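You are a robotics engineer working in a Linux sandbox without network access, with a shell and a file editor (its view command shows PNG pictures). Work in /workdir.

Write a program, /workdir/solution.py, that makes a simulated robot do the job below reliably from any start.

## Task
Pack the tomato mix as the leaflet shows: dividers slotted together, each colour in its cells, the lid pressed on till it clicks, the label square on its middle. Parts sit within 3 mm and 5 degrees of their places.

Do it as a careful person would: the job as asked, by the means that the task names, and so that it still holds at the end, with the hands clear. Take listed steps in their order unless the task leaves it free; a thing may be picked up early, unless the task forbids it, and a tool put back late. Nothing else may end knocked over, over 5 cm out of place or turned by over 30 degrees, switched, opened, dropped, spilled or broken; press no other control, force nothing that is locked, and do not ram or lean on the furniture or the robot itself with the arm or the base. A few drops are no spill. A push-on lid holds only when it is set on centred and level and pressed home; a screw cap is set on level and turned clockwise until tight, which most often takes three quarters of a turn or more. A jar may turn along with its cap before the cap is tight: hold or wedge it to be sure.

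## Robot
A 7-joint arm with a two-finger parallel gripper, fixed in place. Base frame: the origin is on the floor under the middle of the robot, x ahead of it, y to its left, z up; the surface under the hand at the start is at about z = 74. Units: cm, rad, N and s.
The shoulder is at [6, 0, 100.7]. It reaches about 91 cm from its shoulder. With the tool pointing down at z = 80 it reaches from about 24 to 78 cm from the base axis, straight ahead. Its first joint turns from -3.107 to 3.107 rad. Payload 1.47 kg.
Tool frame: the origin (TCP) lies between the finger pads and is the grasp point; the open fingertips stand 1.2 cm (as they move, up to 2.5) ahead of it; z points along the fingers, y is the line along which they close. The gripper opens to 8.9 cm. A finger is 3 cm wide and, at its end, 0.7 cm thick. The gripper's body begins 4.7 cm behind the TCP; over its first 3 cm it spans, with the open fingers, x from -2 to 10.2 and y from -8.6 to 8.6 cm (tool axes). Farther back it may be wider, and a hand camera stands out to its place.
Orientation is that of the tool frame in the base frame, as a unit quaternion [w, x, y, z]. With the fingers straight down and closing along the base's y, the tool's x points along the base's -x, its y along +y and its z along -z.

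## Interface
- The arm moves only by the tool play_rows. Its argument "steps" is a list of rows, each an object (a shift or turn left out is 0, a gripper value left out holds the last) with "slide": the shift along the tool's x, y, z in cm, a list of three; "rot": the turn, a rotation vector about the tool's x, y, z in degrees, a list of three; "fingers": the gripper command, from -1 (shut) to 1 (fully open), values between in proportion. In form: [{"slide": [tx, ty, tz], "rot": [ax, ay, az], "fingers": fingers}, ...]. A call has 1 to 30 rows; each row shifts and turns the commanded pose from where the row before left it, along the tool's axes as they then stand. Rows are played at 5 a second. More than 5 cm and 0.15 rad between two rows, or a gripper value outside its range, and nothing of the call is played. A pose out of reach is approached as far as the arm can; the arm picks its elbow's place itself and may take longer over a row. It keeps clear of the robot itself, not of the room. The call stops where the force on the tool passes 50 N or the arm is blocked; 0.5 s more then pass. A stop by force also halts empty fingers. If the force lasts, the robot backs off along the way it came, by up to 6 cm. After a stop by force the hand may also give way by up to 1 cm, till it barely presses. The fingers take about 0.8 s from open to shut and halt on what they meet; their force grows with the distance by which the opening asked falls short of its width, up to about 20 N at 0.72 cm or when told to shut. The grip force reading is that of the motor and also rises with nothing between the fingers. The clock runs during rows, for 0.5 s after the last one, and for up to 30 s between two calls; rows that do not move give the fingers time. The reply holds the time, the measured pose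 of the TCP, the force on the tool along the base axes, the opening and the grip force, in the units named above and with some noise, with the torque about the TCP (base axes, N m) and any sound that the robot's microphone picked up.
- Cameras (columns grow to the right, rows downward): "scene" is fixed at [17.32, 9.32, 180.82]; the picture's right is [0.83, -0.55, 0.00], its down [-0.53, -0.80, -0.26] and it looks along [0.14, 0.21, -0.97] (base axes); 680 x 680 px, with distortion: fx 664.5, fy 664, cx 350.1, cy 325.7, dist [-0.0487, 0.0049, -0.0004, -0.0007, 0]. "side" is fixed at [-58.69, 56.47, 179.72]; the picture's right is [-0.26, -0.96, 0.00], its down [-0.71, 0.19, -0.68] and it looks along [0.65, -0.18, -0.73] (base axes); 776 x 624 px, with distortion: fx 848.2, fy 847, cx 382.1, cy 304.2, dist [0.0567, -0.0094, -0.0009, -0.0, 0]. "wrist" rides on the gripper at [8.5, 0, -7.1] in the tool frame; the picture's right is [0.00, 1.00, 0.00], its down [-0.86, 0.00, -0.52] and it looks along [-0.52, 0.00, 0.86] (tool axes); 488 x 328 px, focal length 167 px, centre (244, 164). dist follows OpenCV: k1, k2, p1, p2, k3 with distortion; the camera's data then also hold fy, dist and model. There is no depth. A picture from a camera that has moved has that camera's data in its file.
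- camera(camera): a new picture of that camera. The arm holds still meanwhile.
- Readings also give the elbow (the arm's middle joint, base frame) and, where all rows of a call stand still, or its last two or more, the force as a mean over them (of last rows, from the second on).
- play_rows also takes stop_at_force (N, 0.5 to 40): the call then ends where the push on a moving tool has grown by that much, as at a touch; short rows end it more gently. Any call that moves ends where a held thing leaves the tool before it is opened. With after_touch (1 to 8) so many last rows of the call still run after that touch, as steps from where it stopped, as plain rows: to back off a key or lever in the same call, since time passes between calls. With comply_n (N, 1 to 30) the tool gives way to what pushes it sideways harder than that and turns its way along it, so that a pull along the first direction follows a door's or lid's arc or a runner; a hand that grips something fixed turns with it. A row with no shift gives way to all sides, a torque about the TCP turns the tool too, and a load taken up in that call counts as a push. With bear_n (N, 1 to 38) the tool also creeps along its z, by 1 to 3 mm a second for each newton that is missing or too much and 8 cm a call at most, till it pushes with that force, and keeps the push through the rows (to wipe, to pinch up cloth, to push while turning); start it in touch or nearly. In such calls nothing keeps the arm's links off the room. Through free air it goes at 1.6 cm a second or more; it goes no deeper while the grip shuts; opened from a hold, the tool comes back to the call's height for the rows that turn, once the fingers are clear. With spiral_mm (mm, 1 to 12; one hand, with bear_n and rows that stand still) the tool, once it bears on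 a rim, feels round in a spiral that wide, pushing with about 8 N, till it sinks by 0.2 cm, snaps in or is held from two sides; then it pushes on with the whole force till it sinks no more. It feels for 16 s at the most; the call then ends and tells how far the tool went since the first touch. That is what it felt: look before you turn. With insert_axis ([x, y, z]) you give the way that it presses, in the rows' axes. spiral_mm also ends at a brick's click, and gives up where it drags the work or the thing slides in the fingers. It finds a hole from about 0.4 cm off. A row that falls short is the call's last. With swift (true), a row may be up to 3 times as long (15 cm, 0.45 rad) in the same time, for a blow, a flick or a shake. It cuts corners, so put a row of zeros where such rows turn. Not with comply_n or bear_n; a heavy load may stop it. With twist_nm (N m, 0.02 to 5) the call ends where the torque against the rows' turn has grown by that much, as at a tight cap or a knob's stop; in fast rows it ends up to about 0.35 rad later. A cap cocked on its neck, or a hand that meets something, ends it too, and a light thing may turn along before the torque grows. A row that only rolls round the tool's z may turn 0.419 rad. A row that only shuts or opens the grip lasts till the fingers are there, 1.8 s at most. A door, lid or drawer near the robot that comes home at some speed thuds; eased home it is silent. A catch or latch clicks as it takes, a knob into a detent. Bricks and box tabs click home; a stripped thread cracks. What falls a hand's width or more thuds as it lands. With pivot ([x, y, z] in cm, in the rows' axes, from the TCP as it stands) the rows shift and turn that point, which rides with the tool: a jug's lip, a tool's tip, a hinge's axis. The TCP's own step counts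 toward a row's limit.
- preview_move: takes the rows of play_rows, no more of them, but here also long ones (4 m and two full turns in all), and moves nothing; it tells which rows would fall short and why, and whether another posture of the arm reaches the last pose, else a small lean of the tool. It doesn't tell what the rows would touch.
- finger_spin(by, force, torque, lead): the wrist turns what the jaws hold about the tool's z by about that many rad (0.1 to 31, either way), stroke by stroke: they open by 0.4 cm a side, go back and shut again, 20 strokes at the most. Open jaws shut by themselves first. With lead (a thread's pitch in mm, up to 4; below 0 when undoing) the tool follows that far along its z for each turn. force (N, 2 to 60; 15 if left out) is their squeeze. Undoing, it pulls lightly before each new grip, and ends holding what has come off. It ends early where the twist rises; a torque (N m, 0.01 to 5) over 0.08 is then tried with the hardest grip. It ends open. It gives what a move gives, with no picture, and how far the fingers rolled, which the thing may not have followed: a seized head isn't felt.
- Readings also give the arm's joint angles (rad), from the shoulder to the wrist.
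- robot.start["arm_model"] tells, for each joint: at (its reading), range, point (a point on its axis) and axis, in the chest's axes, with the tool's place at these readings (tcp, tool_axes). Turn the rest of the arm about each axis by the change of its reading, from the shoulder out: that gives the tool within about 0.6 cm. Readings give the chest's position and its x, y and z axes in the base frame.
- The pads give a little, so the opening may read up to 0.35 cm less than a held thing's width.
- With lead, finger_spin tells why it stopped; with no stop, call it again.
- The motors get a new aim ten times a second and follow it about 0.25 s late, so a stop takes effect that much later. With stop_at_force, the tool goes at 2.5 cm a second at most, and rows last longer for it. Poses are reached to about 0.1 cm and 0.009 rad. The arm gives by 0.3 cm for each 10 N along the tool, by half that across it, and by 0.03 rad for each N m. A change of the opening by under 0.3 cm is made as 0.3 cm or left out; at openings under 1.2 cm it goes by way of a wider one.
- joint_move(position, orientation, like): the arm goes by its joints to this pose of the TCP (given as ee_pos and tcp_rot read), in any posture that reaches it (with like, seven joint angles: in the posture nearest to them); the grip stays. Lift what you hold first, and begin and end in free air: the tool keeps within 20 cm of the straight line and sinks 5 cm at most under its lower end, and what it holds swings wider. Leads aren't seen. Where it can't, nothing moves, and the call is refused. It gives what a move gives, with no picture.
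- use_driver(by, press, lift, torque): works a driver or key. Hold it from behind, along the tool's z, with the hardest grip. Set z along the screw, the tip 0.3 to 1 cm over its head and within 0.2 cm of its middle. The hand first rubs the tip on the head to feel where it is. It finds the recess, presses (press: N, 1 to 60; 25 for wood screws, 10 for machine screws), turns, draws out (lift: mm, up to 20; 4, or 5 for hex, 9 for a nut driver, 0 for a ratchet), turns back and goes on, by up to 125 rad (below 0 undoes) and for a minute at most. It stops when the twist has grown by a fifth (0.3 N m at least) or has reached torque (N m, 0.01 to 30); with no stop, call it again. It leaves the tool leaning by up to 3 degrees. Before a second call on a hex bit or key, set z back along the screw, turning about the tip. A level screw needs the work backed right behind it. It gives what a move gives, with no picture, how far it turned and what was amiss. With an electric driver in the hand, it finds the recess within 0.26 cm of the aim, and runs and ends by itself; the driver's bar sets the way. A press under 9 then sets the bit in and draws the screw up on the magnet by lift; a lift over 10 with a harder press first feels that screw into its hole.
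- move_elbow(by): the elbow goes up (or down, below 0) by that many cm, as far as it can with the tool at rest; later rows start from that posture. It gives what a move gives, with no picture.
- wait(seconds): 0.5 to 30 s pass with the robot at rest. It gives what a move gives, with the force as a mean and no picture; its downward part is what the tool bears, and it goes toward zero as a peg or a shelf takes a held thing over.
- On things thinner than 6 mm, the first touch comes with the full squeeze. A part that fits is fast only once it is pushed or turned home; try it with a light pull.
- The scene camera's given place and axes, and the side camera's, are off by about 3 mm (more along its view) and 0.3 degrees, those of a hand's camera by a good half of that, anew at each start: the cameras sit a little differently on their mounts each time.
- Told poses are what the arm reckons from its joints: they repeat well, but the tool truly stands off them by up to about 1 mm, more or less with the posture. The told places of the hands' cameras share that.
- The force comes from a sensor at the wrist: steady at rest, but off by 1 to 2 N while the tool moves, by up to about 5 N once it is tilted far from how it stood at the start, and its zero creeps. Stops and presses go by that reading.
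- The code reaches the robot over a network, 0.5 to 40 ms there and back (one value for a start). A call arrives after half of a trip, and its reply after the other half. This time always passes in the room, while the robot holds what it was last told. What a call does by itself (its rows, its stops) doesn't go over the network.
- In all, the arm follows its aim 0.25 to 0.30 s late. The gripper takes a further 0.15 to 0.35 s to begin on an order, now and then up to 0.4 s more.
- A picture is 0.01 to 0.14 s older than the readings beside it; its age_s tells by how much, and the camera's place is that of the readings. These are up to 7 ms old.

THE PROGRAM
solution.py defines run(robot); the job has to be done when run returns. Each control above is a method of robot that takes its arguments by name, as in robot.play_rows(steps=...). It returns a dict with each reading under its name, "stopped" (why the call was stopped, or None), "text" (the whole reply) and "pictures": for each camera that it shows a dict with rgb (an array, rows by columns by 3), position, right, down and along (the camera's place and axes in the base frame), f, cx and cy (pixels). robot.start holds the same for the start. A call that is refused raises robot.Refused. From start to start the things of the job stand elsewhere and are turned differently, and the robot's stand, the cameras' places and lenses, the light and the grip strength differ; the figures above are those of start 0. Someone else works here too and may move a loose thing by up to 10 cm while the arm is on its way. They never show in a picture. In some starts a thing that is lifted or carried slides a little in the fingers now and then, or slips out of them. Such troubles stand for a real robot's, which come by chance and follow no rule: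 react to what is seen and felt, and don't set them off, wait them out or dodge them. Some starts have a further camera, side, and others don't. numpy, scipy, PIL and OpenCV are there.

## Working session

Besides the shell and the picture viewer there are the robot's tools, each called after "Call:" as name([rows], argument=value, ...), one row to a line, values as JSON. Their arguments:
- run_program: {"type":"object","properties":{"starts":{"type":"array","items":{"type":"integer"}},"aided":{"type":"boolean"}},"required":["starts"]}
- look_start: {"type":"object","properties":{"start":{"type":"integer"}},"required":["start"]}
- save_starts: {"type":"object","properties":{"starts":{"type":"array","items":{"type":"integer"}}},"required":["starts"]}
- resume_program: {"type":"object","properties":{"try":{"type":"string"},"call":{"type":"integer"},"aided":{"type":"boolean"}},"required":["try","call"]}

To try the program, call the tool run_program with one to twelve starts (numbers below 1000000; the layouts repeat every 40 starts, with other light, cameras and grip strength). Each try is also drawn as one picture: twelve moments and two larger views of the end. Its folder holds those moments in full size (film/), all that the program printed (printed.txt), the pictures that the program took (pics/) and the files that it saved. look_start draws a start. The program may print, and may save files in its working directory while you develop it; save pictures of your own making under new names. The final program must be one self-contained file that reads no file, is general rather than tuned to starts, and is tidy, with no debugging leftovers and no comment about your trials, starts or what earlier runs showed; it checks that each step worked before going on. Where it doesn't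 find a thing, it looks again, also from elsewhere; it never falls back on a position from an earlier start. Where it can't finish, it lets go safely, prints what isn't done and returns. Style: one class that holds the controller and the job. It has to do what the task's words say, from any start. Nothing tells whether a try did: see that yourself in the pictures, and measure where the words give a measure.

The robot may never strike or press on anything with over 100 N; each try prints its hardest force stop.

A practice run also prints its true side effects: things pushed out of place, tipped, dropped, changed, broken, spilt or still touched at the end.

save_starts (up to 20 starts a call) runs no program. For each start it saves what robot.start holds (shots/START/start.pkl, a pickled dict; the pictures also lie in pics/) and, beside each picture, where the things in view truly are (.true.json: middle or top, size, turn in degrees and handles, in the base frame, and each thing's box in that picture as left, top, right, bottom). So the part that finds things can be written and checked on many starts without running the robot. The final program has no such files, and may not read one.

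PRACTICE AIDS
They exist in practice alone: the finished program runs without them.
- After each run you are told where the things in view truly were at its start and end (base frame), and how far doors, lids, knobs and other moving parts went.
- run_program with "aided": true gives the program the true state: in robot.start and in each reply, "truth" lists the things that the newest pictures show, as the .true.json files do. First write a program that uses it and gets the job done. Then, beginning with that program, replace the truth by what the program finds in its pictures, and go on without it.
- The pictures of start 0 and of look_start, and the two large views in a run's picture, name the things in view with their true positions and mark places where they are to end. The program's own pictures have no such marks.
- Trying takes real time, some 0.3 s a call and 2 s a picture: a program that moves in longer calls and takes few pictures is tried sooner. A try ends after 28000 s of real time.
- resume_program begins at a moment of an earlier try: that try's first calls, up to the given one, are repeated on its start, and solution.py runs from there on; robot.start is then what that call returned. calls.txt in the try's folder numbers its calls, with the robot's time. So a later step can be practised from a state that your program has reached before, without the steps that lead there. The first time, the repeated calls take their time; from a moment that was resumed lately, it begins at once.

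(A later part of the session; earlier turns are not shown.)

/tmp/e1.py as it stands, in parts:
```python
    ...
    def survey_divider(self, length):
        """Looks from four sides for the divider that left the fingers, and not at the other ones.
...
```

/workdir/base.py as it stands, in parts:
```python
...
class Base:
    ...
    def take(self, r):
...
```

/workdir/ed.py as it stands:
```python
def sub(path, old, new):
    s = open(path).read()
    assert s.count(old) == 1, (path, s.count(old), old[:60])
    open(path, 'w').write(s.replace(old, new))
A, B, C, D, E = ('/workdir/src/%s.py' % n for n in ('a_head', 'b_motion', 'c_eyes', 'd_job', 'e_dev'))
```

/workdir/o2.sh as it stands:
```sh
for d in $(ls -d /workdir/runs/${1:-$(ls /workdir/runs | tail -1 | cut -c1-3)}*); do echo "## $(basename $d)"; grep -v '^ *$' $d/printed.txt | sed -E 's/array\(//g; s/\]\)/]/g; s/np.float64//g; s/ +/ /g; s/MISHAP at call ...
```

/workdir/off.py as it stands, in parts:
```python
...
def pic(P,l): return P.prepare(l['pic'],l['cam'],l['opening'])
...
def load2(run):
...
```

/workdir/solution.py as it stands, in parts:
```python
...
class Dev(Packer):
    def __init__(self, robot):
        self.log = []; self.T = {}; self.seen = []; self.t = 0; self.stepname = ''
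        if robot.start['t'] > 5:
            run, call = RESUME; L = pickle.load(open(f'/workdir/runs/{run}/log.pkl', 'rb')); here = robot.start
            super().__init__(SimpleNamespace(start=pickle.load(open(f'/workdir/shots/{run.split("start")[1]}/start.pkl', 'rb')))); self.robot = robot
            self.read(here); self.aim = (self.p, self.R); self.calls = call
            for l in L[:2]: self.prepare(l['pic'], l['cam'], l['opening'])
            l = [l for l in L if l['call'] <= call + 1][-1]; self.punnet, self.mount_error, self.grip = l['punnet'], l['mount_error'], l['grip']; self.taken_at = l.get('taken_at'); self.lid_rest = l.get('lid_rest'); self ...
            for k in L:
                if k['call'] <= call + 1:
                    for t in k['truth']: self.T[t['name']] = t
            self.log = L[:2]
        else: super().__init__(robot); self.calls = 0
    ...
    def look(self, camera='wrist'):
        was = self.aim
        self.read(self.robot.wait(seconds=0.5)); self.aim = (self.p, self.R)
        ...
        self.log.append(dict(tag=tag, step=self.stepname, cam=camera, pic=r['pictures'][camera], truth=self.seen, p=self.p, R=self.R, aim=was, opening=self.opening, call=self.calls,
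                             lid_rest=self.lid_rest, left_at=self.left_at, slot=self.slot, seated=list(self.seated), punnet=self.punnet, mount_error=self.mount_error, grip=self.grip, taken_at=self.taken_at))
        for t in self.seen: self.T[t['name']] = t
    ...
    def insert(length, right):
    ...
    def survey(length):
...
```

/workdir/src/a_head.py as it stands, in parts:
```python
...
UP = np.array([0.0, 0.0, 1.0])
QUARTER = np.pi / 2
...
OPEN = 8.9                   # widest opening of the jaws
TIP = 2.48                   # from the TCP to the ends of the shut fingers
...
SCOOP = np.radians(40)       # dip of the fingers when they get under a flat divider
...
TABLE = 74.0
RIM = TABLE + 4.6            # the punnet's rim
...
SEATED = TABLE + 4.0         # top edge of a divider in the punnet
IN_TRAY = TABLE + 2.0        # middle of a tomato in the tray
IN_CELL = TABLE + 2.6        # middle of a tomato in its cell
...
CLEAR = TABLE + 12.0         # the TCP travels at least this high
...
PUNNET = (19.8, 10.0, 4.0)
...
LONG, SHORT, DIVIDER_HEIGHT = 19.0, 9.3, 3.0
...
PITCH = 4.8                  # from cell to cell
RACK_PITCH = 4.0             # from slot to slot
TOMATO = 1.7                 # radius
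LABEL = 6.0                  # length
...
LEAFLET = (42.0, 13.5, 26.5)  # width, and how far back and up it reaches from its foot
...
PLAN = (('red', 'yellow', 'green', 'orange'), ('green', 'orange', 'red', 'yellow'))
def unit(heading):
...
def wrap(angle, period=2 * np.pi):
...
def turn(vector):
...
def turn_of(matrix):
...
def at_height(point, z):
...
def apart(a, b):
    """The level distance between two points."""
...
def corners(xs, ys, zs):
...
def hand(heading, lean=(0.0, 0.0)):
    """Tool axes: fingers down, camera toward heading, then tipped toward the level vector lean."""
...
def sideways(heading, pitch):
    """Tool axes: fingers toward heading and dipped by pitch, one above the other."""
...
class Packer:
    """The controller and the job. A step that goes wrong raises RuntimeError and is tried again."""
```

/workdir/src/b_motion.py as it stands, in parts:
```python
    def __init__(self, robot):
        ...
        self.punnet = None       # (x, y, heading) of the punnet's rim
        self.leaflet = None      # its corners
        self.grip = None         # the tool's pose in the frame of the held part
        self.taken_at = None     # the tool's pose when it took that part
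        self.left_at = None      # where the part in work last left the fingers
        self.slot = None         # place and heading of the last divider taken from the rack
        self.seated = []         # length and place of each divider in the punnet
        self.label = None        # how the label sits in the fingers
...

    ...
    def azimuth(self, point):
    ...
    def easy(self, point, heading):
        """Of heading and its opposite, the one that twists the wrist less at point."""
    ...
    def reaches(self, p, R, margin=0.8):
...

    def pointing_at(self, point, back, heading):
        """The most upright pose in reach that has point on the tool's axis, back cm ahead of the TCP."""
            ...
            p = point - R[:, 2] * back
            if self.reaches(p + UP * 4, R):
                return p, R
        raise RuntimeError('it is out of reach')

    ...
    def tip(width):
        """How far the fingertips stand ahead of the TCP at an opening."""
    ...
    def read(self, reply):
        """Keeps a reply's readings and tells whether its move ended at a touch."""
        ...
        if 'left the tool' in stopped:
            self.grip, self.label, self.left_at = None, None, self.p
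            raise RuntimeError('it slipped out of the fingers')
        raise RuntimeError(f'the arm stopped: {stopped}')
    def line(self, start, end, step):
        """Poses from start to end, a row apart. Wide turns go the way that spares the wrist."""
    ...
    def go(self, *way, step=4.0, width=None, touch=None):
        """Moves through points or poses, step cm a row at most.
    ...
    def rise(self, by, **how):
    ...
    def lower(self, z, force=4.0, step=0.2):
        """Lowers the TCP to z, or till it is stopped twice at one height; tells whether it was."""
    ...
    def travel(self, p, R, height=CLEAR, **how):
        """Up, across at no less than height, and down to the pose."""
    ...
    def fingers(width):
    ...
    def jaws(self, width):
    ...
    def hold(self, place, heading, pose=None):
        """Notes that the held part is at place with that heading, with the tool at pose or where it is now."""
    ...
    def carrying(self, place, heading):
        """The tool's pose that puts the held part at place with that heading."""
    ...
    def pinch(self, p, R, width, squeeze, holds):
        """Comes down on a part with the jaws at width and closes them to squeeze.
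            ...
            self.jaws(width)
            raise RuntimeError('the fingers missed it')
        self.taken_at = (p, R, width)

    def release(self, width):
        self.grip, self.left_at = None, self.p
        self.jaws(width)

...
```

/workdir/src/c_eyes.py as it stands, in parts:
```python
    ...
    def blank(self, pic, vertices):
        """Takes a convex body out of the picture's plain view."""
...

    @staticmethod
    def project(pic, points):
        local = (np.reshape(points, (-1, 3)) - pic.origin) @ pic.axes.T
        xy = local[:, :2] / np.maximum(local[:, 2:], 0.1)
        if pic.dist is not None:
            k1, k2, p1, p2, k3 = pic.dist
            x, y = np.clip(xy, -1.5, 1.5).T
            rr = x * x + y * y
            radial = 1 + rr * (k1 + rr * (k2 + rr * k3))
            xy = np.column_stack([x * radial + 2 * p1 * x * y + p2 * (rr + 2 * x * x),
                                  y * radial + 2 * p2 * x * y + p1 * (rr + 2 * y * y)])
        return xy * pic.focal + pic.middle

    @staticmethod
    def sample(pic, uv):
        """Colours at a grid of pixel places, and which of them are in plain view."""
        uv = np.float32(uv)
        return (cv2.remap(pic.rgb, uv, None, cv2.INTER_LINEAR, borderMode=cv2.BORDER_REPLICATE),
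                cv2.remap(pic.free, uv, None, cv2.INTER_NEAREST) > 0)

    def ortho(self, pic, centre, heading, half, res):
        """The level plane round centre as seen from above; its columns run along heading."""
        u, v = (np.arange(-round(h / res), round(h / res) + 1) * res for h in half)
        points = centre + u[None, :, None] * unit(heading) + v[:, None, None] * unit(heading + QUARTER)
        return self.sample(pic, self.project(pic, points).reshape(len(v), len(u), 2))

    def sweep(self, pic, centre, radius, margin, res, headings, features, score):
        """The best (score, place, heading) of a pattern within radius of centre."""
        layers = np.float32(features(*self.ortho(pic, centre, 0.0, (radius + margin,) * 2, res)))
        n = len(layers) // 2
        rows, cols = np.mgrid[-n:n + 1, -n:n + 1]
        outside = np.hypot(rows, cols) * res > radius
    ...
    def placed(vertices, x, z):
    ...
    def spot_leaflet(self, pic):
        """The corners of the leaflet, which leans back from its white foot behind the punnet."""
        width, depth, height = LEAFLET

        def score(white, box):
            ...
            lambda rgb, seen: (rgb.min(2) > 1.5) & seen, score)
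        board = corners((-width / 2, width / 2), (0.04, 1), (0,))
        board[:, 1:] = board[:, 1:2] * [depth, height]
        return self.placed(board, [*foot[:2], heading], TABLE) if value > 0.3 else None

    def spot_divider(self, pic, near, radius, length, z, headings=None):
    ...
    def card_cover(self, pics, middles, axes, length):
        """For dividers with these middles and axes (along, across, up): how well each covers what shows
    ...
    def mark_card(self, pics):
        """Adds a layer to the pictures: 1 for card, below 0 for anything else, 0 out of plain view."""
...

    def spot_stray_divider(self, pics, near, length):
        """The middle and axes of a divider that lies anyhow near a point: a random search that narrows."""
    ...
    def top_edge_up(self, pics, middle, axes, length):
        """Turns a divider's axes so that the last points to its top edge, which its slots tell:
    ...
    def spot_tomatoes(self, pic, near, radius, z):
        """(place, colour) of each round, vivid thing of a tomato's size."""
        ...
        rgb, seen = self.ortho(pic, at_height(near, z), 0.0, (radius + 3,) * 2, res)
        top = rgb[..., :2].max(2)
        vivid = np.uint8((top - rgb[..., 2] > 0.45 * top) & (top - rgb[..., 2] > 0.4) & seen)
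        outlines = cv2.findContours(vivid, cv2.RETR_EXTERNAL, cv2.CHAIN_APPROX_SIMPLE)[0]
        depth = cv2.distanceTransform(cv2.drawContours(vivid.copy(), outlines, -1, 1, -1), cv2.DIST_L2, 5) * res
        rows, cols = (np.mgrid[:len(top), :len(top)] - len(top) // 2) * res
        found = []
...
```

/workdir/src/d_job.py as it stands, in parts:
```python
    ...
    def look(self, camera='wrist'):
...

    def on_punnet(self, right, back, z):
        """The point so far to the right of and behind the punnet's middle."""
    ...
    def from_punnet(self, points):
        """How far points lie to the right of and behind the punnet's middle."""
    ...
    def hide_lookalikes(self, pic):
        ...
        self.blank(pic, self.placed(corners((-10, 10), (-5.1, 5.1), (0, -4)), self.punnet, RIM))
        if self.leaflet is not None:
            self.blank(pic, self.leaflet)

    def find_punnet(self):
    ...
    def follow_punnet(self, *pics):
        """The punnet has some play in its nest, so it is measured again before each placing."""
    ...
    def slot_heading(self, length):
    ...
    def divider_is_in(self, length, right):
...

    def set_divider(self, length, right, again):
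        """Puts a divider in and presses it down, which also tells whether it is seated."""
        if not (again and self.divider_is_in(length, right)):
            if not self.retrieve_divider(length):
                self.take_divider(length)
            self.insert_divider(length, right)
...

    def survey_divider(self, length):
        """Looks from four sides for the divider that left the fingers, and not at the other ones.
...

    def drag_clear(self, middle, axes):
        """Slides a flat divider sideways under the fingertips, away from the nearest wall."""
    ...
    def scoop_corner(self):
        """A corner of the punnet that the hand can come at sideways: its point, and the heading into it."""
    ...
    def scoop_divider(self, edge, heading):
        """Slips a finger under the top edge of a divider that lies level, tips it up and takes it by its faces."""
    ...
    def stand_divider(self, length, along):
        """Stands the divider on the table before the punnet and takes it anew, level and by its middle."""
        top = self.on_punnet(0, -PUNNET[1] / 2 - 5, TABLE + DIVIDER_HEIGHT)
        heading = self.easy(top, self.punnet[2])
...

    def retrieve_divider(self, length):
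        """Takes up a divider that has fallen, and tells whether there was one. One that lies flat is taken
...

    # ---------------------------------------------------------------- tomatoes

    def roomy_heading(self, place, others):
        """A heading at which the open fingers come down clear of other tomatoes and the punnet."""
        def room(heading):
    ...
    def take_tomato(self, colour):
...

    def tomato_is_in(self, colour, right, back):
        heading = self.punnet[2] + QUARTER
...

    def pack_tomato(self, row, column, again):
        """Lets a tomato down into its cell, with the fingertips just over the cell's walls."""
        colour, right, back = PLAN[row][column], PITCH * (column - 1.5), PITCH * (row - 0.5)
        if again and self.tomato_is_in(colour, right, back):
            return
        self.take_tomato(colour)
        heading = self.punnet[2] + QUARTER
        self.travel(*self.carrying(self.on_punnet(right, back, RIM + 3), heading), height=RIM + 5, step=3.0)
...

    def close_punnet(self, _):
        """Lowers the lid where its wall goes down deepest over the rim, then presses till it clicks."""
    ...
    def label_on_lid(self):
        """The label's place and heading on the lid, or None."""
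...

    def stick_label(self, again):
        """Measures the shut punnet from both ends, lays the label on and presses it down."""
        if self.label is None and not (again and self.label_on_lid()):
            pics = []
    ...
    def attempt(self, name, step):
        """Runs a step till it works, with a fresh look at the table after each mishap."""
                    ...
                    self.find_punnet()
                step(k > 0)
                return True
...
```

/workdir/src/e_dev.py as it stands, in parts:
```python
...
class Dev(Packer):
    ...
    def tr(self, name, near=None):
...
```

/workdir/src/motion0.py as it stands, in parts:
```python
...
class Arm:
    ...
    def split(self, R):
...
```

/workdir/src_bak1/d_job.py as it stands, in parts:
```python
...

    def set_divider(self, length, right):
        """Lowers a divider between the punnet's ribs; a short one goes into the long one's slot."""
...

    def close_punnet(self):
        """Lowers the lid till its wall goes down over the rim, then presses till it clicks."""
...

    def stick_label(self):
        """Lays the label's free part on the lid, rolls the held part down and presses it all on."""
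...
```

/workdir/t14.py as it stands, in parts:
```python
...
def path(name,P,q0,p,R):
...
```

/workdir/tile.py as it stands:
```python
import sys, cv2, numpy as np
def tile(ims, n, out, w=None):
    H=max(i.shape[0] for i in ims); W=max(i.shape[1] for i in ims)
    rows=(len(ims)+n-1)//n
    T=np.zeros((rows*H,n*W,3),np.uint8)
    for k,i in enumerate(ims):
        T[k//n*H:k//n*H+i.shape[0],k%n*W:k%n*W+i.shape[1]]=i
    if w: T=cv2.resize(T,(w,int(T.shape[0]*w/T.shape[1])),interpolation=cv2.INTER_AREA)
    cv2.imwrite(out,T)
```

```bash
cd /workdir && cat > /tmp/t4.py <<'EOF'
exec(open('/workdir/off.py').read())
np.set_printoptions(suppress=True,linewidth=200,precision=2)
for r in sys.argv[1:]:
    P,L=load2(r); idx=[i for i,l in enumerate(L) if l['tag']=='survey_divider'][::4]
    for i in idx:
        l=L[i]; P.punnet=l['punnet']; pics=[pic(P,x) for x in L[i:i+4]]; P.mark_card(pics); place,heading=l['slot']; length=SHORT if l['seated'] else LONG
        v=[]
        for k in range(-3,4):
            top=place+k*RACK_PITCH*unit(heading+QUARTER); c,s=P.card_cover(pics,(top-UP*1.5)[None],turn(UP*heading)[None],SHORT if k else length); v.append((c/s)[0])
        P.left_at=l['left_at']; P.seated=l['seated']; P.slot=l['slot']; it=iter([pic(P,x) for x in L[i:i+4]]); P.look=lambda: next(it); P.travel=lambda *a,**k:None; P.pointing_at=lambda *a:(0,0); P.shoulder=np.array([6,0,100.])
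        sp=Packer.spot_stray_divider; out=[]
        def spy(pics,near,length):
            f=sp(P,pics,near,length)
            if f: c,s=P.card_cover(pics,f[0][None],f[1][None],length); out.append((c/s)[0])
            return f
        P.spot_stray_divider=spy
        t=time.time(); f=P.survey_divider(length); print(r,i,np.array(v),np.array(out),f and f[1][:,2],'%.1fs'%(time.time()-t))
EOF
python3 /tmp/t4.py 048_start0 048_start1 048_start2; python3 sl.py 048_start0 1 4 40 41 42 43
```

```text
048_start0 8 [ 0.13  0.15  0.12 -0.03  0.   -0.07 -0.17] [1.] [-0.94 -0.33  0.11] 1.2s
048_start0 17 [-0.21  0.38  0.4  -0.18 -0.36 -0.56 -0.46] [0.97] [ 0.   -1.    0.03] 1.1s
048_start0 21 [-0.28  0.5   0.43 -0.5  -0.67 -0.56 -0.48] [0.99] [-0.02 -1.   -0.04] 1.2s
048_start0 26 [-0.26  0.48  0.45 -0.5  -0.65 -0.59 -0.5 ] [0.99] [-0.01 -1.   -0.02] 1.0s
048_start0 31 [-0.22  0.46  0.52 -0.57 -0.65 -0.68 -0.53] [0.99] [-0.   -1.   -0.04] 1.0s
048_start0 35 [-0.27  0.5   0.46 -0.51 -0.68 -0.55 -0.48] [0.99] [-0.   -1.   -0.07] 0.9s
048_start0 40 [-0.01  0.06  0.15 -0.25 -0.12  0.    0.  ] [] None 1.0s
048_start0 50 [ 0.08 -0.07 -0.54 -0.66 -0.64 -0.7  -0.66] [0.98] [-0.02 -0.96 -0.27] 1.1s
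048_start0 54 [ 0.02  0.1  -0.3  -0.4  -0.47 -0.53 -0.7 ] [1.] [ 0.   -1.   -0.06] 1.0s
048_start0 59 [ 0.03  0.11 -0.29 -0.38 -0.48 -0.53 -0.69] [1.] [ 0.05 -1.   -0.02] 0.9s
048_start0 68 [ 0.13  0.12 -0.69 -0.68 -0.7  -0.57 -0.69] [0.81] [-0.01 -0.14  0.99] 0.9s
048_start1 8 [ 0.15  0.13  0.03 -0.06 -0.11 -0.3  -0.28] [0.85] [-0.27  0.25  0.93] 0.8s
048_start1 17 [-0.04  0.52  0.55 -0.7  -0.45 -0.67 -0.58] [0.99] [0.6 0.8 0. ] 1.1s
048_start1 26 [ 0.07  0.07  0.4  -0.32 -0.31 -0.62 -0.58] [0.97] [-0.01  1.    0.09] 1.1s
048_start1 35 [ 0.07  0.11 -0.1  -0.61 -0.63 -0.68 -0.63] [0.99] [ 0.06  1.   -0.  ] 1.0s
048_start2 8 [-0.49 -0.53 -0.65 -0.57  0.51  0.6   0.5 ] [0.74] [-0.09  0.04  1.  ] 1.0s
048_start2 18 [ 0.   -0.07 -0.18 -0.27  0.21  0.27 -0.32] [0.67] [0.06 0.04 1.  ] 1.0s
048_start2 27 [-0.02 -0.15  0.22 -0.39 -0.55 -0.5  -0.06] [0.83] [-0.22  0.98  0.01] 0.7s
048_start2 36 [-0.04 -0.03 -0.16 -0.35 -0.44 -0.69 -0.45] [0.83] [ 0.01  1.   -0.04] 0.6s
```

View /workdir/v/a.png

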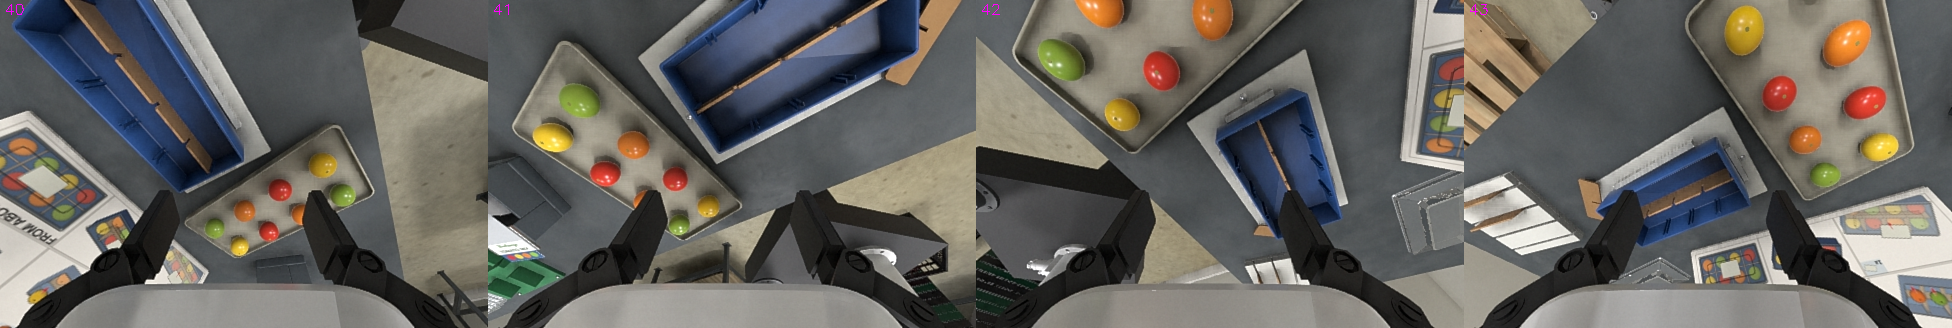

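```bash
cd /workdir && cat > /tmp/e1.py <<'EOF'
import sys,re; sys.path.insert(0,'/workdir')
from ed import *
sub(B,'''        self.left_at = None      # where the part in work last left the fingers
''','''        self.trail = []          # where the part in work was seen or left the fingers, latest last
''')
sub(B,'''            self.grip, self.label, self.left_at = None, None, self.p
''','''            self.grip = self.label = None
            self.trail.append(self.p)
''')
sub(B,'''        self.grip, self.left_at = None, self.p
''','''        self.grip = None
        self.trail.append(self.p)
''')
s=open(D).read()
a=s.index('    def survey_divider'); b=s.index('    def drag_clear')
s=s[:a]+'''    def racked(self, middle, axes):
        """Whether a divider stands in a slot of the rack."""
        place, heading = self.slot
        along, aside, up = (middle - place) @ turn(UP * heading)
        return (axes[2, 2] > 0.95 and abs(axes[:, 1] @ unit(heading)) < 0.1 and abs(up + DIVIDER_HEIGHT / 2) < 0.5
                and abs(along) < 4 and abs(aside) < 3.5 * RACK_PITCH and abs(wrap(aside, RACK_PITCH)) < 0.6)

    def spot_fallen_divider(self, length, pics, near):
        """The middle and axes of the divider that is neither seated nor waiting in the rack, or None."""
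        def body(size, top, heading):
            box = corners((-size / 2 - 0.3, size / 2 + 0.3), (-0.3, 0.3), (0.2, -DIVIDER_HEIGHT))
            return self.placed(box, [*top[:2], heading], top[2])

        self.mark_card(pics)
        others = [body(size, self.on_punnet(right, 0, SEATED), self.slot_heading(size)) for size, right in self.seated]
        place, heading = self.slot
        for k in (-3, -2, -1, 1, 2, 3):
            top = place + k * RACK_PITCH * unit(heading + QUARTER)
            cover, size = self.card_cover(pics, (top - UP * DIVIDER_HEIGHT / 2)[None], turn(UP * heading)[None], SHORT)
            if cover > 0.25 * size:
                others.append(body(SHORT, top, heading))
        for pic, other in product(pics, others):
            self.blank(pic, other)
        self.mark_card(pics)
        found = self.fit_card(pics, near, length)
        return found and (found[0], self.top_edge_up(pics, *found, length))

    def pinch_fallen(self, middle, R, length, flat):
        """Pinches a fallen divider by its edges or its faces, wherever along it the fingers have room.
        Gives how far from its middle that is along the tool's x, or None."""
        width, squeeze, holds = (4.0, 2.7, (2.8, 3.3)) if flat else (1.8, 0.0, (0.1, 0.6))
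        beyond = 0.45 if flat else 1.2 - DIVIDER_HEIGHT / 2
        offsets = (length / 2 - 0.6) * np.array([0, 0.4, -0.4, 0.9, -0.9])
        for along in np.roll(offsets, 1 - self.tries):
            p = middle + R[:, 0] * along - R[:, 2] * (self.tip(width) - beyond)
            self.travel(p - R[:, 2] * 4.5, R, height=RIM + 5, width=width)
            self.jaws(width)
            if self.go(p, step=0.25, touch=3.0):
                self.go(self.aim[0] - R[:, 2] * 0.08)
            if (p - self.p) @ R[:, 2] < 0.75 and holds[0] < self.jaws(squeeze) < holds[1]:
                self.taken_at = (self.aim[0], R, width)
                self.hold(middle, 0.0)
                self.rise(5.0, step=1.0)
                if self.opening < holds[0]:
                    self.release(width)
                    raise RuntimeError('it slipped out of the fingers')
                return along
            self.jaws(width)
            self.go(p - R[:, 2] * 4.5)
        return None

'''+s[b:]
a=s.index('    def retrieve_divider'); b=s.index('    # ---------------------------------------------------------------- tomatoes')
s=s[:a]+'''    def turn_up_divider(self, along, top_side):
        """Lays a divider held by its edges over a corner of the punnet, where a finger gets under its top edge."""
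        apex, inward = self.scoop_corner()
        edge = apex - 0.8 * unit(inward)
        R = hand(inward - QUARTER * top_side)
        self.travel(edge + unit(inward) * DIVIDER_HEIGHT / 2 + R[:, 0] * along + UP * (TIP + 1.5), R, step=2.0)
        self.lower(RIM + TIP - 0.5, force=2.5)
        self.release(3.8)
        self.rise(3.0, step=1.0)
        self.scoop_divider(edge, inward)

    def topple_divider(self, along):
        """Lets a divider held upside down fall flat on the table."""
        R = sideways(self.punnet[2] + QUARTER, QUARTER - SCOOP)
        p = self.on_punnet(0, -STAND + 1.5, TABLE) + R[:, 0] * along - R[:, 2] * (TIP + 1.8)
        self.travel(p + UP * 1.5, R, step=2.0)
        self.lower(p[2] - 0.3, force=2.5)
        self.release(1.8)
        self.go(self.aim[0] - R[:, 2] * 2.5, step=0.5)

    def retrieve_divider(self, length):
        """Takes up a divider that has fallen, however it lies, and tells whether there was one."""
        middle = self.on_punnet(0, 0, 0)
        found = self.slot and self.search(partial(self.spot_fallen_divider, length),
                                          [(self.slot[0] + middle) / 2, middle, self.slot[0]])
        if found is None or self.racked(*found):
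            return False
        middle, axes = found
        flat = abs(axes[2, 1]) > abs(axes[2, 2])
        down = axes[:, 1 if flat else 2] * -np.sign(axes[2, 1 if flat else 2])
        x = axes[:, 0] * np.sign(axes[:, 0] @ unit(self.azimuth(middle)))
        R = np.column_stack([x, np.cross(down, x), down])
        along = self.pinch_fallen(middle, R, length, flat)
        if along is None:
            if flat:
                self.drag_clear(middle, axes)
            raise RuntimeError('the fingers find no room round it')
        if flat:
            self.turn_up_divider(along, np.sign(R[:, 1] @ axes[:, 2]))
        elif axes[2, 2] < 0:
            self.topple_divider(along)
            raise RuntimeError('it stood upside down')
        self.stand_divider(length, 0.0 if flat else along)
        return True

'''+s[b:]
open(D,'w').write(s)
sub(C,'def spot_stray_divider(self, pics, near, length):','def fit_card(self, pics, near, length):')
sub(D,'''            raise RuntimeError('the fingers missed it')

    def stand_divider''','''            raise RuntimeError('the fingers missed it')
        self.hold(edge, 0.0)

    def stand_divider''')
sub(D,'top = self.on_punnet(0, -PUNNET[1] / 2 - 5, TABLE + DIVIDER_HEIGHT)','top = self.on_punnet(0, -STAND, TABLE + DIVIDER_HEIGHT)')
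sub(A,'''TOMATO = 1.7 ''','''STAND = 10.0                 # so far before the punnet's middle the table is bare
TOMATO = 1.7 ''')
sub(D,'''    def on_punnet(self, right, back, z):''','''    def survey(self, near):
        """Pictures of a spot from four sides."""
        near, pics = at_height(near, TABLE + 2), []
        for twist in QUARTER * np.array([-1.5, -0.5, 0.5, 1.5]):
            self.travel(*self.pointing_at(near, 12.0, self.azimuth(near) + twist), width=OPEN)
            pics.append(self.look())
            self.hide_leaflet(pics[-1])
        return pics

    def search(self, spot, elsewhere):
        """Looks for a fallen part along its trail and then elsewhere. Gives what spot(pics, near) makes of it."""
        surveyed = []
        for near in self.trail[::-1] + elsewhere:
            if all(apart(near, other) > 6 for other in surveyed):
                surveyed.append(near)
                found = spot(self.survey(near), near)
                if found is not None and apart(found[0], near) > 4:
                    found = spot(self.survey(found[0]), found[0])
                if found is not None:
                    self.trail.append(found[0])
                    return found
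        return None

    def on_punnet(self, right, back, z):''')
sub(D,'''        if self.leaflet is not None:
            self.blank(pic, self.leaflet)
''','''        self.hide_leaflet(pic)

    def hide_leaflet(self, pic):
        if self.leaflet is not None:
            self.blank(pic, self.leaflet)
''')
# attempts counter instead of 'again'
sub(D,'def set_divider(self, length, right, again):','def set_divider(self, length, right):')
sub(D,'''        if not (again and self.divider_is_in(length, right)):
            if not self.retrieve_divider(length):
''','''        if not (self.tries and self.divider_is_in(length, right)):
            if not (self.tries and self.retrieve_divider(length)):
''')
sub(D,'def pack_tomato(self, row, column, again):','def pack_tomato(self, row, column):')
sub(D,'''        if again and self.tomato_is_in(colour, right, back):
            return
        self.take_tomato(colour)
''','''        if self.tries and self.tomato_is_in(colour, right, back):
            return
        if not (self.tries and self.retrieve_tomato(colour)):
            self.take_tomato(colour)
''')
sub(D,'def close_punnet(self, _):','def close_punnet(self):')
sub(D,'def stick_label(self, again):','def stick_label(self):')
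sub(D,'not (again and self.label_on_lid())','not (self.tries and self.label_on_lid())')
sub(D,'''        self.left_at = None
        for k in range(7):
''','''        self.trail = []
        for self.tries in range(7):
''')
sub(D,'step(k > 0)','step()')
sub(B,'''        self.trail = []          #''','''        self.tries = 0           # how often the step in work has gone wrong
        self.trail = []          #''')
sub(D,'''    def tomato_is_in(self, colour, right, back):''','''    def retrieve_tomato(self, colour):
        """Takes up a tomato that has fallen, and tells whether there was one. In a wrong cell
        the fingers only have room on its shoulders."""
        def cell_of(place):
            right, back = self.from_punnet(place)
            row, column = int(np.floor(back / PITCH + 1)), int(np.floor(right / PITCH + 2))
            return (row, column) if 0 <= row < 2 and 0 <= column < 4 and place[2] < IN_CELL + 1.2 else None

        def spot(pics, near):
            places = [place for place in self.locate_tomatoes(pics, near, colour)
                      if cell_of(place) is None or PLAN[cell_of(place)[0]][cell_of(place)[1]] != colour]
            others = [other for other, _ in self.spot_tomatoes(pics[1], near, 14, IN_TRAY)]
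            return (min(places, key=partial(apart, near)), others) if places else None

        found = self.search(spot, [self.on_punnet(0, 0, 0)])
        if found is None:
            return False
        place, others = found
        if cell_of(place) is None:
            heading = self.roomy_heading(place, [other for other in others if apart(other, place) > 2])
            self.pinch(*self.pointing_at(place - UP * 0.3, TIP, heading), 5.4, 3.03, (3.1, 3.9))
        else:
            row, column = cell_of(place)
            self.follow_punnet(self.look())
            place = self.on_punnet(PITCH * (column - 1.5), PITCH * (row - 0.5), IN_CELL)
            heading = self.easy(place, self.punnet[2] + QUARTER * (0 < column < 3))
            self.pinch(place + UP * (TIP + 0.5), hand(heading), 3.05, 2.6, (2.65, 3.5))
        self.hold(place, heading)
        self.rise(5.5, step=1.5)
        return True

    def tomato_is_in(self, colour, right, back):''')
sub(C,'''    @staticmethod
    def colour_of(rgb):
        red, green, blue = rgb
        hue = (green - blue) / max(red - blue, 0.05)
        return 'red' if hue < 0.16 else 'orange' if hue < 0.58 else 'yellow' if hue < 1.12 else 'green'
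''','''    @staticmethod
    def colour_of(rgb):
        hue = (rgb[..., 1] - rgb[..., 2]) / np.maximum(rgb[..., 0] - rgb[..., 2], 0.05)
        return np.array(['red', 'orange', 'yellow', 'green'])[np.digitize(hue, (0.16, 0.58, 1.12))]

    @staticmethod
    def vivid(rgb):
        top = rgb[..., :2].max(-1)
        return top - rgb[..., 2] > np.maximum(0.45 * top, 0.4)

    def locate_tomatoes(self, pics, near, colour):
        """The middles of the tomatoes of one colour, each at the height at which the pictures agree on it."""
        res, heights = 0.15, np.arange(TABLE + 1.5, RIM + 2.6, 0.15)
        disc = np.float32(np.hypot(*np.mgrid[-14:15, -14:15]) * res < 2.1)
        votes = []
        for z in heights:
            views = [self.ortho(pic, at_height(near, z), 0.0, (15, 15), res) for pic in pics]
            agreed = np.all([self.vivid(rgb) & (self.colour_of(rgb) == colour) | ~seen for rgb, seen in views], 0)
            agreed &= np.sum([seen for _, seen in views], 0) >= 2
            votes.append(cv2.filter2D(np.float32(agreed), -1, disc * res ** 2))
        votes = np.array(votes)
        z, y, x = np.meshgrid(heights, *[np.arange(-100, 101) * res] * 2, indexing='ij')
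        found = []
        while votes.max() > 5.0:
            k = np.unravel_index(np.argmax(votes), votes.shape)
            close = np.hypot(x - x[k], y - y[k]) < 2.8
            peak = close & (votes > 0.93 * votes[k])
            found.append(at_height(near, 0) + [x[peak].mean(), y[peak].mean(), z[peak].mean()])
            votes[close] = 0
        return found
''')
sub(C,'''        top = rgb[..., :2].max(2)
        vivid = np.uint8((top - rgb[..., 2] > 0.45 * top) & (top - rgb[..., 2] > 0.4) & seen)
''','''        vivid = np.uint8(self.vivid(rgb) & seen)
''')
sub(C,'(np.mgrid[:len(top), :len(top)] - len(top) // 2)','(np.mgrid[:len(rgb), :len(rgb)] - len(rgb) // 2)')
s=open(E).read().replace('left_at=self.left_at,','trail=list(self.trail),').replace("self.left_at = l.get('left_at');","self.trail = l.get('trail', []);").replace(', again)',')'); open(E,'w').write(s)
EOF
python3 /tmp/e1.py; cat > src/drop.py <<'EOF'
def drop_in_carry(j, goal, f, height=CLEAR, step=3.0):
    way = [at_height(j.aim[0], height)] if j.aim[0][2] < height - .1 else []
    poses = [j.aim]
    for g in way + [(at_height(goal[0], max(height, goal[0][2])), goal[1]), goal]:
        poses += j.line(poses[-1], g if isinstance(g, tuple) else (g, poses[-1][1]), step)
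    rows = [{'slide': (Ra.T @ (pb - pa)).tolist(), 'rot': np.degrees(turn_of(Ra.T @ Rb)).tolist()} for (pa, Ra), (pb, Rb) in zip(poses, poses[1:])]
    k = max(1, int(round(f * len(rows))))
    rows = rows[:k + 1]; rows[k - 1]['fingers'] = j.fingers(j.opening + 1.2)
    j.read(j.robot.play_rows(steps=rows)); j.aim = (j.p, j.R); j.grip = None; j.trail.append(j.p)
    raise RuntimeError('DROP %.2f at %s' % (f, j.from_punnet(j.p).round(0)))
def spy_search(j):
    sea = j.search
    def search(spot, elsewhere):
        f = sea(spot, elsewhere); c = [t for l in j.log[-4:] for t in l['truth'] if t['name'] in ('long divider', 'short divider', 'cocktail tomato', 'domed lid')]
        t = f and min(c, key=lambda t: np.linalg.norm(t['centre'] - f[0]))
        print('  found', len(j.log) - 4, f and (np.r_[j.from_punnet(f[0]), f[0][2]].round(1), 'err', (f[0] - t['centre']).round(1), t['tilt'])); return f
    j.search = search
def drop_tomatoes(j, seed, lo=.15, hi=.85, first=0):
    import random; rnd = random.Random(seed); done = set(); take = j.take_tomato; spy_search(j)
    for row in range(2):
        for column in range(4):
            def take_and_drop(colour):
                take(colour)
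                if (row, column) not in done:
                    done.add((row, column))
                    drop_in_carry(j, j.carrying(j.on_punnet(PITCH * (column - 1.5), PITCH * (row - .5), RIM + 3), j.punnet[2] + QUARTER), rnd.uniform(lo, hi), RIM + 5)
            j.take_tomato = take_and_drop
            if not j.attempt('x tomato in row %d' % (row + 1), partial(j.pack_tomato, row, column)): return
EOF
cat > mk.sh <<'EOF'
cd /workdir; cat src/a_head.py src/b_motion.py src/c_eyes.py src/d_job.py src/e_${1:-dev}.py > solution.py; [ "${1:-dev}" = dev ] && cat src/drop.py src/exp.py >> solution.py; python3 -m py_compile solution.py; wc -l solution.py
EOF
cat > src/exp.py <<'EOF'
RESUME = ('047_start32', 115)
def experiment(j):
    drop_tomatoes(j, 1)
EOF
sh mk.sh
```

```text
1663 solution.py
```

Call:
resume_program(try="047_start32", call=115, aided=true)

```text
start 32: the program ran to its end; ended at 756 s after 395 calls; force stops 0; side effects: none; picture: runs/049_start32/film.png
truly, at the start (base frame, cm): long divider middle [65.0, 10.9, 76.1], turned -68.0 degrees; short divider middle [53.9, 6.4, 76.1], turned -68.0 degrees; short divider middle [57.6, 7.9, 76.1], turned -68.0 degrees; short divider middle [61.3, 9.4, 76.1], turned -68.0 degrees; cocktail tomato middle [36.7, 53.7, 76.0], turned -129.0 degrees; cocktail tomato middle [40.1, 68.5, 76.0], turned -82.0 degrees; cocktail tomato middle [27.2, 52.7, 76.0], turned -35.0 degrees; cocktail tomato middle [41.1, 59.0, 76.0], turned 12.0 degrees; cocktail tomato middle [45.4, 64.2, 76.0], turned 59.0 degrees; cocktail tomato middle [31.5, 58.0, 76.0], turned 106.0 degrees; cocktail tomato middle [35.8, 63.3, 76.0], turned 153.0 degrees; cocktail tomato middle [32.4, 48.4, 76.0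], turned -160.0 degrees; tomato label middle [15.5, 66.9, 81.0], turned -54.0 degrees; domed lid middle [67.8, 25.1, 75.0], turned -44.0 degrees; divider rack middle [59.4, 8.6, 74.7], turned -68.0 degrees; cell punnet middle [44.5, 33.9, 76.6], turned -45.0 degrees
truly, at the end (base frame, cm): long divider middle [44.7, 34.0, 76.5], turned -45.0 degrees; short divider middle [41.2, 37.5, 76.5], turned 45.0 degrees; short divider middle [44.7, 34.0, 76.5], turned 45.0 degrees; short divider middle [48.2, 30.5, 76.5], turned 45.0 degrees; cocktail tomato middle [37.4, 37.3, 76.7], turned 165.0 degrees; cocktail tomato middle [51.4, 30.6, 76.7], turned -30.0 degrees; cocktail tomato middle [44.9, 29.9, 76.8], turned 157.0 degrees; cocktail tomato middle [48.0, 27.0, 76.6], turned 21.0 degrees; cocktail tomato middle [41.3, 40.6, 76.6], turned 48.0 degrees; cocktail tomato middle [44.1, 37.3, 76.7], turned 13.0 degrees; cocktail tomato middle [48.7, 34.1, 76.7], turned -110.0 degrees; cocktail tomato middle [41.4, 34.5, 76.7], turned -140.0 degrees; tomato label middle [15.5, 66.9, 81.0], turned -54.0 degrees; domed lid middle [67.8, 25.1, 75.0], turned -44.0 degrees; cell punnet middle [44.7, 34.0, 76.6], turned -45.0 degrees; divider rack middle [59.4, 8.6, 74.7], turned -68.0 degrees
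 [-6.  6.]
   MISHAP at call 402 log 55 [44.9 41.8 83.7] [ 0.6  0.5  0.2  1.8 -0.1  0.9  0. ]
  found 60 (array([-14.1,  10.7,  75.8]), 'err', array([ 0.1, -0.1, -0. ]), 130)
 9N (0.37 0.49 z76.7 y25 t113) 6Nx tomato in row 2: DROP 0.70 at [2. 5.]
   MISHAP at call 463 log 68 [49.5 35.4 83.8] [ 0.4  0.3  0.2  2.1 -0.1  0.4 -0.1]
  found 73 (array([ 3.8, 16.3, 75.8]), 'err', array([ 0. , -0.1,  0.1]), 38)
 6N (-0.06 -0.06 z76.7 y15 t38)
t 755.7 calls 510 [115, 163, 184, 205, 292, 340, 388, 449]
```

```bash
cd /workdir && sh o2.sh
```

```text
## 049_start32
 7N
x tomato in row 1: DROP 0.24 at [-13. 3.]  @129  found 5 ([-13.7 4.5 76. ] err [ 0.1 0.  -0.1] 69)  8N (-0.29 -0.45 z76.7 y30 t69) 7N
x tomato in row 1: DROP 0.74 at [-2. -2.]  @177  (-0.35 0.48 z76.7 y-5 t90) 6N
x tomato in row 1: DROP 0.68 at [-0. -2.]  @198  (0.65 -0.35 z76.8 y22 t149) 7N
x tomato in row 1: DROP 0.33 at [-8. 7.]  @219  found 24 ([-10.4 20.1 75.8] err [-0.  -0.  0.2] 0)  pinch touch 0.64x tomato in row 1: the fingers met something on the way down  @257  found 29 ([-10.3 20.2 75.7] err [ 0.1 -0.1 0.1] 0)  8N (0.08 -0.22 z76.6 y-24 t0) 6N
x tomato in row 2: DROP 0.50 at [-12. 9.]  @306  found 38 ([-13.6 12.  75.8] err [ 0.1 -0.  0.2] 0)  6N (0.13 -0.15 z76.6 y3 t0) 6N
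x tomato in row 2: DROP 0.46 at [-10. 4.]  @354  found 47 ([-13.8 5.2 76. ] err [ 0.1 -0.1 -0. ] 60)  8N (-0.36 -0.49 z76.7 y-32 t69) 8N
x tomato in row 2: DROP 0.61 at [-6. 6.]  @402  found 60 ([-14.1 10.7 75.8] err [ 0.1 -0.1 -0. ] 130)  9N (0.37 0.49 z76.7 y25 t113) 6N
x tomato in row 2: DROP 0.70 at [2. 5.]  @463  found 73 ([ 3.8 16.3 75.8] err [ 0.  -0.1 0.1] 38)  6N (-0.06 -0.06 z76.7 y15 t38) t 755.7 calls 510 [115 163 184 205 292 340 388 449] 
```

```bash
cd /workdir && cat > /tmp/e1.py <<'EOF'
import sys,re; sys.path.insert(0,'/workdir')
from ed import *
sub(C,'''        """The corners of the leaflet, which leans back from its white foot behind the punnet."""
        width, depth, height = LEAFLET
''','''        """The middle and heading of the leaflet's white foot, from which it leans back."""
        width = LEAFLET[0]
''')
sub(C,'''        board = corners((-width / 2, width / 2), (0.04, 1), (0,))
        board[:, 1:] = board[:, 1:2] * [depth, height]
        return self.placed(board, [*foot[:2], heading], TABLE) if value > 0.3 else None
''','''        return (foot, heading) if value > 0.3 else None
''')
sub(D,'''            self.blank(pic, self.leaflet)
''','''            foot, heading = self.leaflet
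            board = np.array([[side, up, up] for side in (-0.5, 0.5) for up in (0.04, 1)]) * LEAFLET
            self.blank(pic, foot + board @ turn(UP * heading).T)
''')
sub(B,"# its corners","# the middle and heading of its foot")
sub(B,'''    def pointing_at(self, point, back, heading):''','''    def clears_leaflet(self, p, R):
        if self.leaflet is None:
            return True
        body = np.r_[corners((0, 5, 10.2), (-2.5, 2.5), (-4.7,)), corners((-2, 2), (-8.6, 8.6), (-4.7,))]
        foot, heading = self.leaflet
        (right, back, up), (width, depth, height) = ((p + body @ R.T - foot) @ turn(UP * heading)).T, LEAFLET
        return np.all((np.abs(right) > width / 2 + 1.5) | (back < up * depth / height - 1))

    def pointing_at(self, point, back, heading):''')
sub(B,'''            if self.reaches(p + UP * 4, R):
                return p, R''','''            if self.clears_leaflet(p, R) and self.reaches(p + UP * 4, R):
                return p, R''')
sub(D,'''            self.travel(*self.pointing_at(near, 12.0, self.azimuth(near) + twist), width=OPEN)
''','''            self.travel(*self.pointing_at(near, 12.0, self.azimuth(near) + twist), width=OPEN)
''')
EOF
python3 /tmp/e1.py; cat > /tmp/t5.py <<'EOF'
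exec(open('/workdir/off.py').read())
seen={}
for r in sorted(glob.glob('runs/0[34]*_start*')):
    if glob.glob(r+'/log.pkl') and r.split('/')[1][:3] in ('031','032','033','034','035','036','042','047'): seen[int(r.split('start')[1])]=r.split('/')[1]
for s,r in sorted(seen.items()):
    P,L=load2(r); l=[l for l in L if l['cam']=='scene'][0]; P.leaflet=P.spot_leaflet(pic(P,l))
    bad=[(l['tag'],l['step'][:8]) for l in L if not P.clears_leaflet(l['p'],l['R'])]
    bad+=[('pinch',l['step'][:8]) for l in L if l.get('taken_at') and not P.clears_leaflet(*l['taken_at'][:2])]
    if bad: print(s,set(bad))
EOF
python3 /tmp/t5.py; cat >> src/drop.py <<'EOF'
def drop_on_punnet(j, seed, spots):
    done = set(); take = j.take_tomato; spy_search(j); spots = iter(spots)
    for row in range(2):
        for column in range(4):
            def take_and_drop(colour):
                take(colour)
                if (row, column) not in done:
                    done.add((row, column)); s = next(spots)
                    if s: j.travel(*j.carrying(j.on_punnet(*s, RIM + 3), j.punnet[2] + QUARTER), height=RIM + 5); j.release(5); raise RuntimeError('DROP at %s' % (s,))
            j.take_tomato = take_and_drop
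            if not j.attempt('x tomato in row %d' % (row + 1), partial(j.pack_tomato, row, column)): return
EOF
cat > src/exp.py <<'EOF'
RESUME = ('047_start32', 115)
def experiment(j):
    drop_on_punnet(j, 1, [(-7, 2), (-2, 2.8), (-7, -2), (-4.8, -1), (2.4, 2.2), (7.5, 2.4), (-4.6, 0.3), (0.5, -2)])
EOF
sh mk.sh
```

```text
28 {('close_in', 'short di')}
1682 solution.py
```

Call:
resume_program(try="047_start32", call=115, aided=true)

```text
start 32: the program ran to its end; ended at 410 s after 169 calls; force stops 0; side effects: none; picture: runs/050_start32/film.png
truly, at the start (base frame, cm): long divider middle [65.0, 10.9, 76.1], turned -68.0 degrees; short divider middle [53.9, 6.4, 76.1], turned -68.0 degrees; short divider middle [57.6, 7.9, 76.1], turned -68.0 degrees; short divider middle [61.3, 9.4, 76.1], turned -68.0 degrees; cocktail tomato middle [36.7, 53.7, 76.0], turned -129.0 degrees; cocktail tomato middle [40.1, 68.5, 76.0], turned -82.0 degrees; cocktail tomato middle [27.2, 52.7, 76.0], turned -35.0 degrees; cocktail tomato middle [41.1, 59.0, 76.0], turned 12.0 degrees; cocktail tomato middle [45.4, 64.2, 76.0], turned 59.0 degrees; cocktail tomato middle [31.5, 58.0, 76.0], turned 106.0 degrees; cocktail tomato middle [35.8, 63.3, 76.0], turned 153.0 degrees; cocktail tomato middle [32.4, 48.4, 76.0], turned -160.0 degrees; tomato label middle [15.5, 66.9, 81.0], turned -54.0 degrees; domed lid middle [67.8, 25.1, 75.0], turned -44.0 degrees; divider rack middle [59.4, 8.6, 74.7], turned -68.0 degrees; cell punnet middle [44.5, 33.9, 76.6], turned -45.0 degrees
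truly, at the end (base frame, cm): long divider middle [44.6, 34.1, 76.5], turned -45.0 degrees; short divider middle [41.2, 37.5, 76.5], turned 44.0 degrees; short divider middle [44.6, 34.1, 76.5], turned 45.0 degrees; short divider middle [48.0, 30.7, 76.5], turned 45.0 degrees; cocktail tomato middle [41.5, 40.7, 76.6], turned -141.0 degrees; cocktail tomato middle [40.1, 68.5, 76.0], turned -82.0 degrees; cocktail tomato middle [27.2, 52.7, 76.0], turned -35.0 degrees; cocktail tomato middle [41.1, 59.0, 76.0], turned 12.0 degrees; cocktail tomato middle [45.4, 64.2, 76.0], turned 59.0 degrees; cocktail tomato middle [31.5, 58.0, 76.0], turned 106.0 degrees; cocktail tomato middle [35.8, 63.3, 76.0], turned 153.0 degrees; cocktail tomato middle [32.4, 48.4, 76.0], turned -160.0 degrees; tomato label middle [15.5, 66.9, 81.0], turned -54.0 degrees; domed lid middle [67.8, 25.1, 75.0], turned -44.0 degrees; cell punnet middle [44.6, 34.1, 76.6], turned -45.0 degrees; divider rack middle [59.4, 8.6, 74.7], turned -68.0 degrees
ound 29 (array([-7. ,  2.3, 77.2]), 'err', array([-0. , -0.1,  0.6]), 0)
   pinch touch 0.72x tomato in row 1: the fingers met something on the way down
   MISHAP at call 255 log 34 [41.4 40.7 80.3] [ 0.5  0.5  0.4  1.9 -0.3  0.8 -1.3]
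  found 35 (array([-7. ,  2.3, 77.2]), 'err', array([-0. , -0.1,  0.6]), 0)
   pinch touch 0.69x tomato in row 1: the fingers met something on the way down
   MISHAP at call 280 log 40 [41.4 40.8 80.3] [ 0.5  0.5  0.4  1.9 -0.3  0.8 -1.3]
t 410.0 calls 284 [115]
```

```bash
cd /workdir && sh o2.sh
```

```text
## 050_start32
 8N
x tomato in row 1: DROP at (-7 2)  @130  found 5 ([-7.  2.  77.2] err [ 0.1 -0.  0.6] 0)  pinch touch 0.72x tomato in row 1: the fingers met something on the way down  @155  found 11 ([-7.  2.1 77.2] err [ 0.  -0.1 0.6] 0)  pinch touch 0.69x tomato in row 1: the fingers met something on the way down  @180  found 17 ([-7.  2.2 77.2] err [ 0.1 -0.1 0.6] 0)  pinch touch 0.71x tomato in row 1: the fingers met something on the way down  @205  found 23 ([-7.  2.2 77.2] err [-0.  -0.1 0.6] 0)  pinch touch 0.71x tomato in row 1: the fingers met something on the way down  @230  found 29 ([-7.  2.3 77.2] err [-0.  -0.1 0.6] 0)  pinch touch 0.72x tomato in row 1: the fingers met something on the way down  @255  found 35 ([-7.  2.3 77.2] err [-0.  -0.1 0.6] 0)  pinch touch 0.69x tomato in row 1: the fingers met something on the way down  @280 t 410.0 calls 284 [115] 
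```

```bash
cd /workdir && cat > src/exp.py <<'EOF'
RESUME = ('050_start32', 130)
def experiment(j):
    j.grip = None
    place = j.on_punnet(-1.5 * PITCH, .5 * PITCH, IN_CELL)
    for twist, w in ((0, 2.9), (0, 2.7), (0, 2.5), (QUARTER, 2.9), (QUARTER, 2.7), (QUARTER, 2.5), (QUARTER / 2, 2.7), (QUARTER / 2, 2.4)):
        h = j.easy(place, j.punnet[2] + twist)
        j.travel(place + UP * (TIP + 4), hand(h), height=RIM + 5, width=w); j.jaws(w); o = j.opening
        j.go(place + UP * (TIP + 2.2)); j.go(place + UP * TIP, step=.2, touch=3.0); z = j.p[2] - TIP; f = np.array(j.force) @ turn(UP * h)
        o1 = j.opening; j.jaws(w - .45); o2, g = j.opening, j.squeeze
        try: j.rise(2.0, step=.5)
        except RuntimeError as e: print(e)
        j.look(); t = j.tr('cocktail tomato', place)
        print('twist %.0f w %.1f o %.2f tips %.2f f' % (np.degrees(twist), w, o, z), f.round(1), 'o %.2f -> %.2f %.0fN' % (o1, o2, g), 'tomato', j.from_punnet(np.array(t['centre'])).round(1), t['centre'][2], t['tilt'])
        if t['centre'][2] > 77.5: j.rise(-1.6, step=.5)
        j.jaws(w + .2); j.rise(3)
EOF
sh mk.sh
```

```text
1694 solution.py
```

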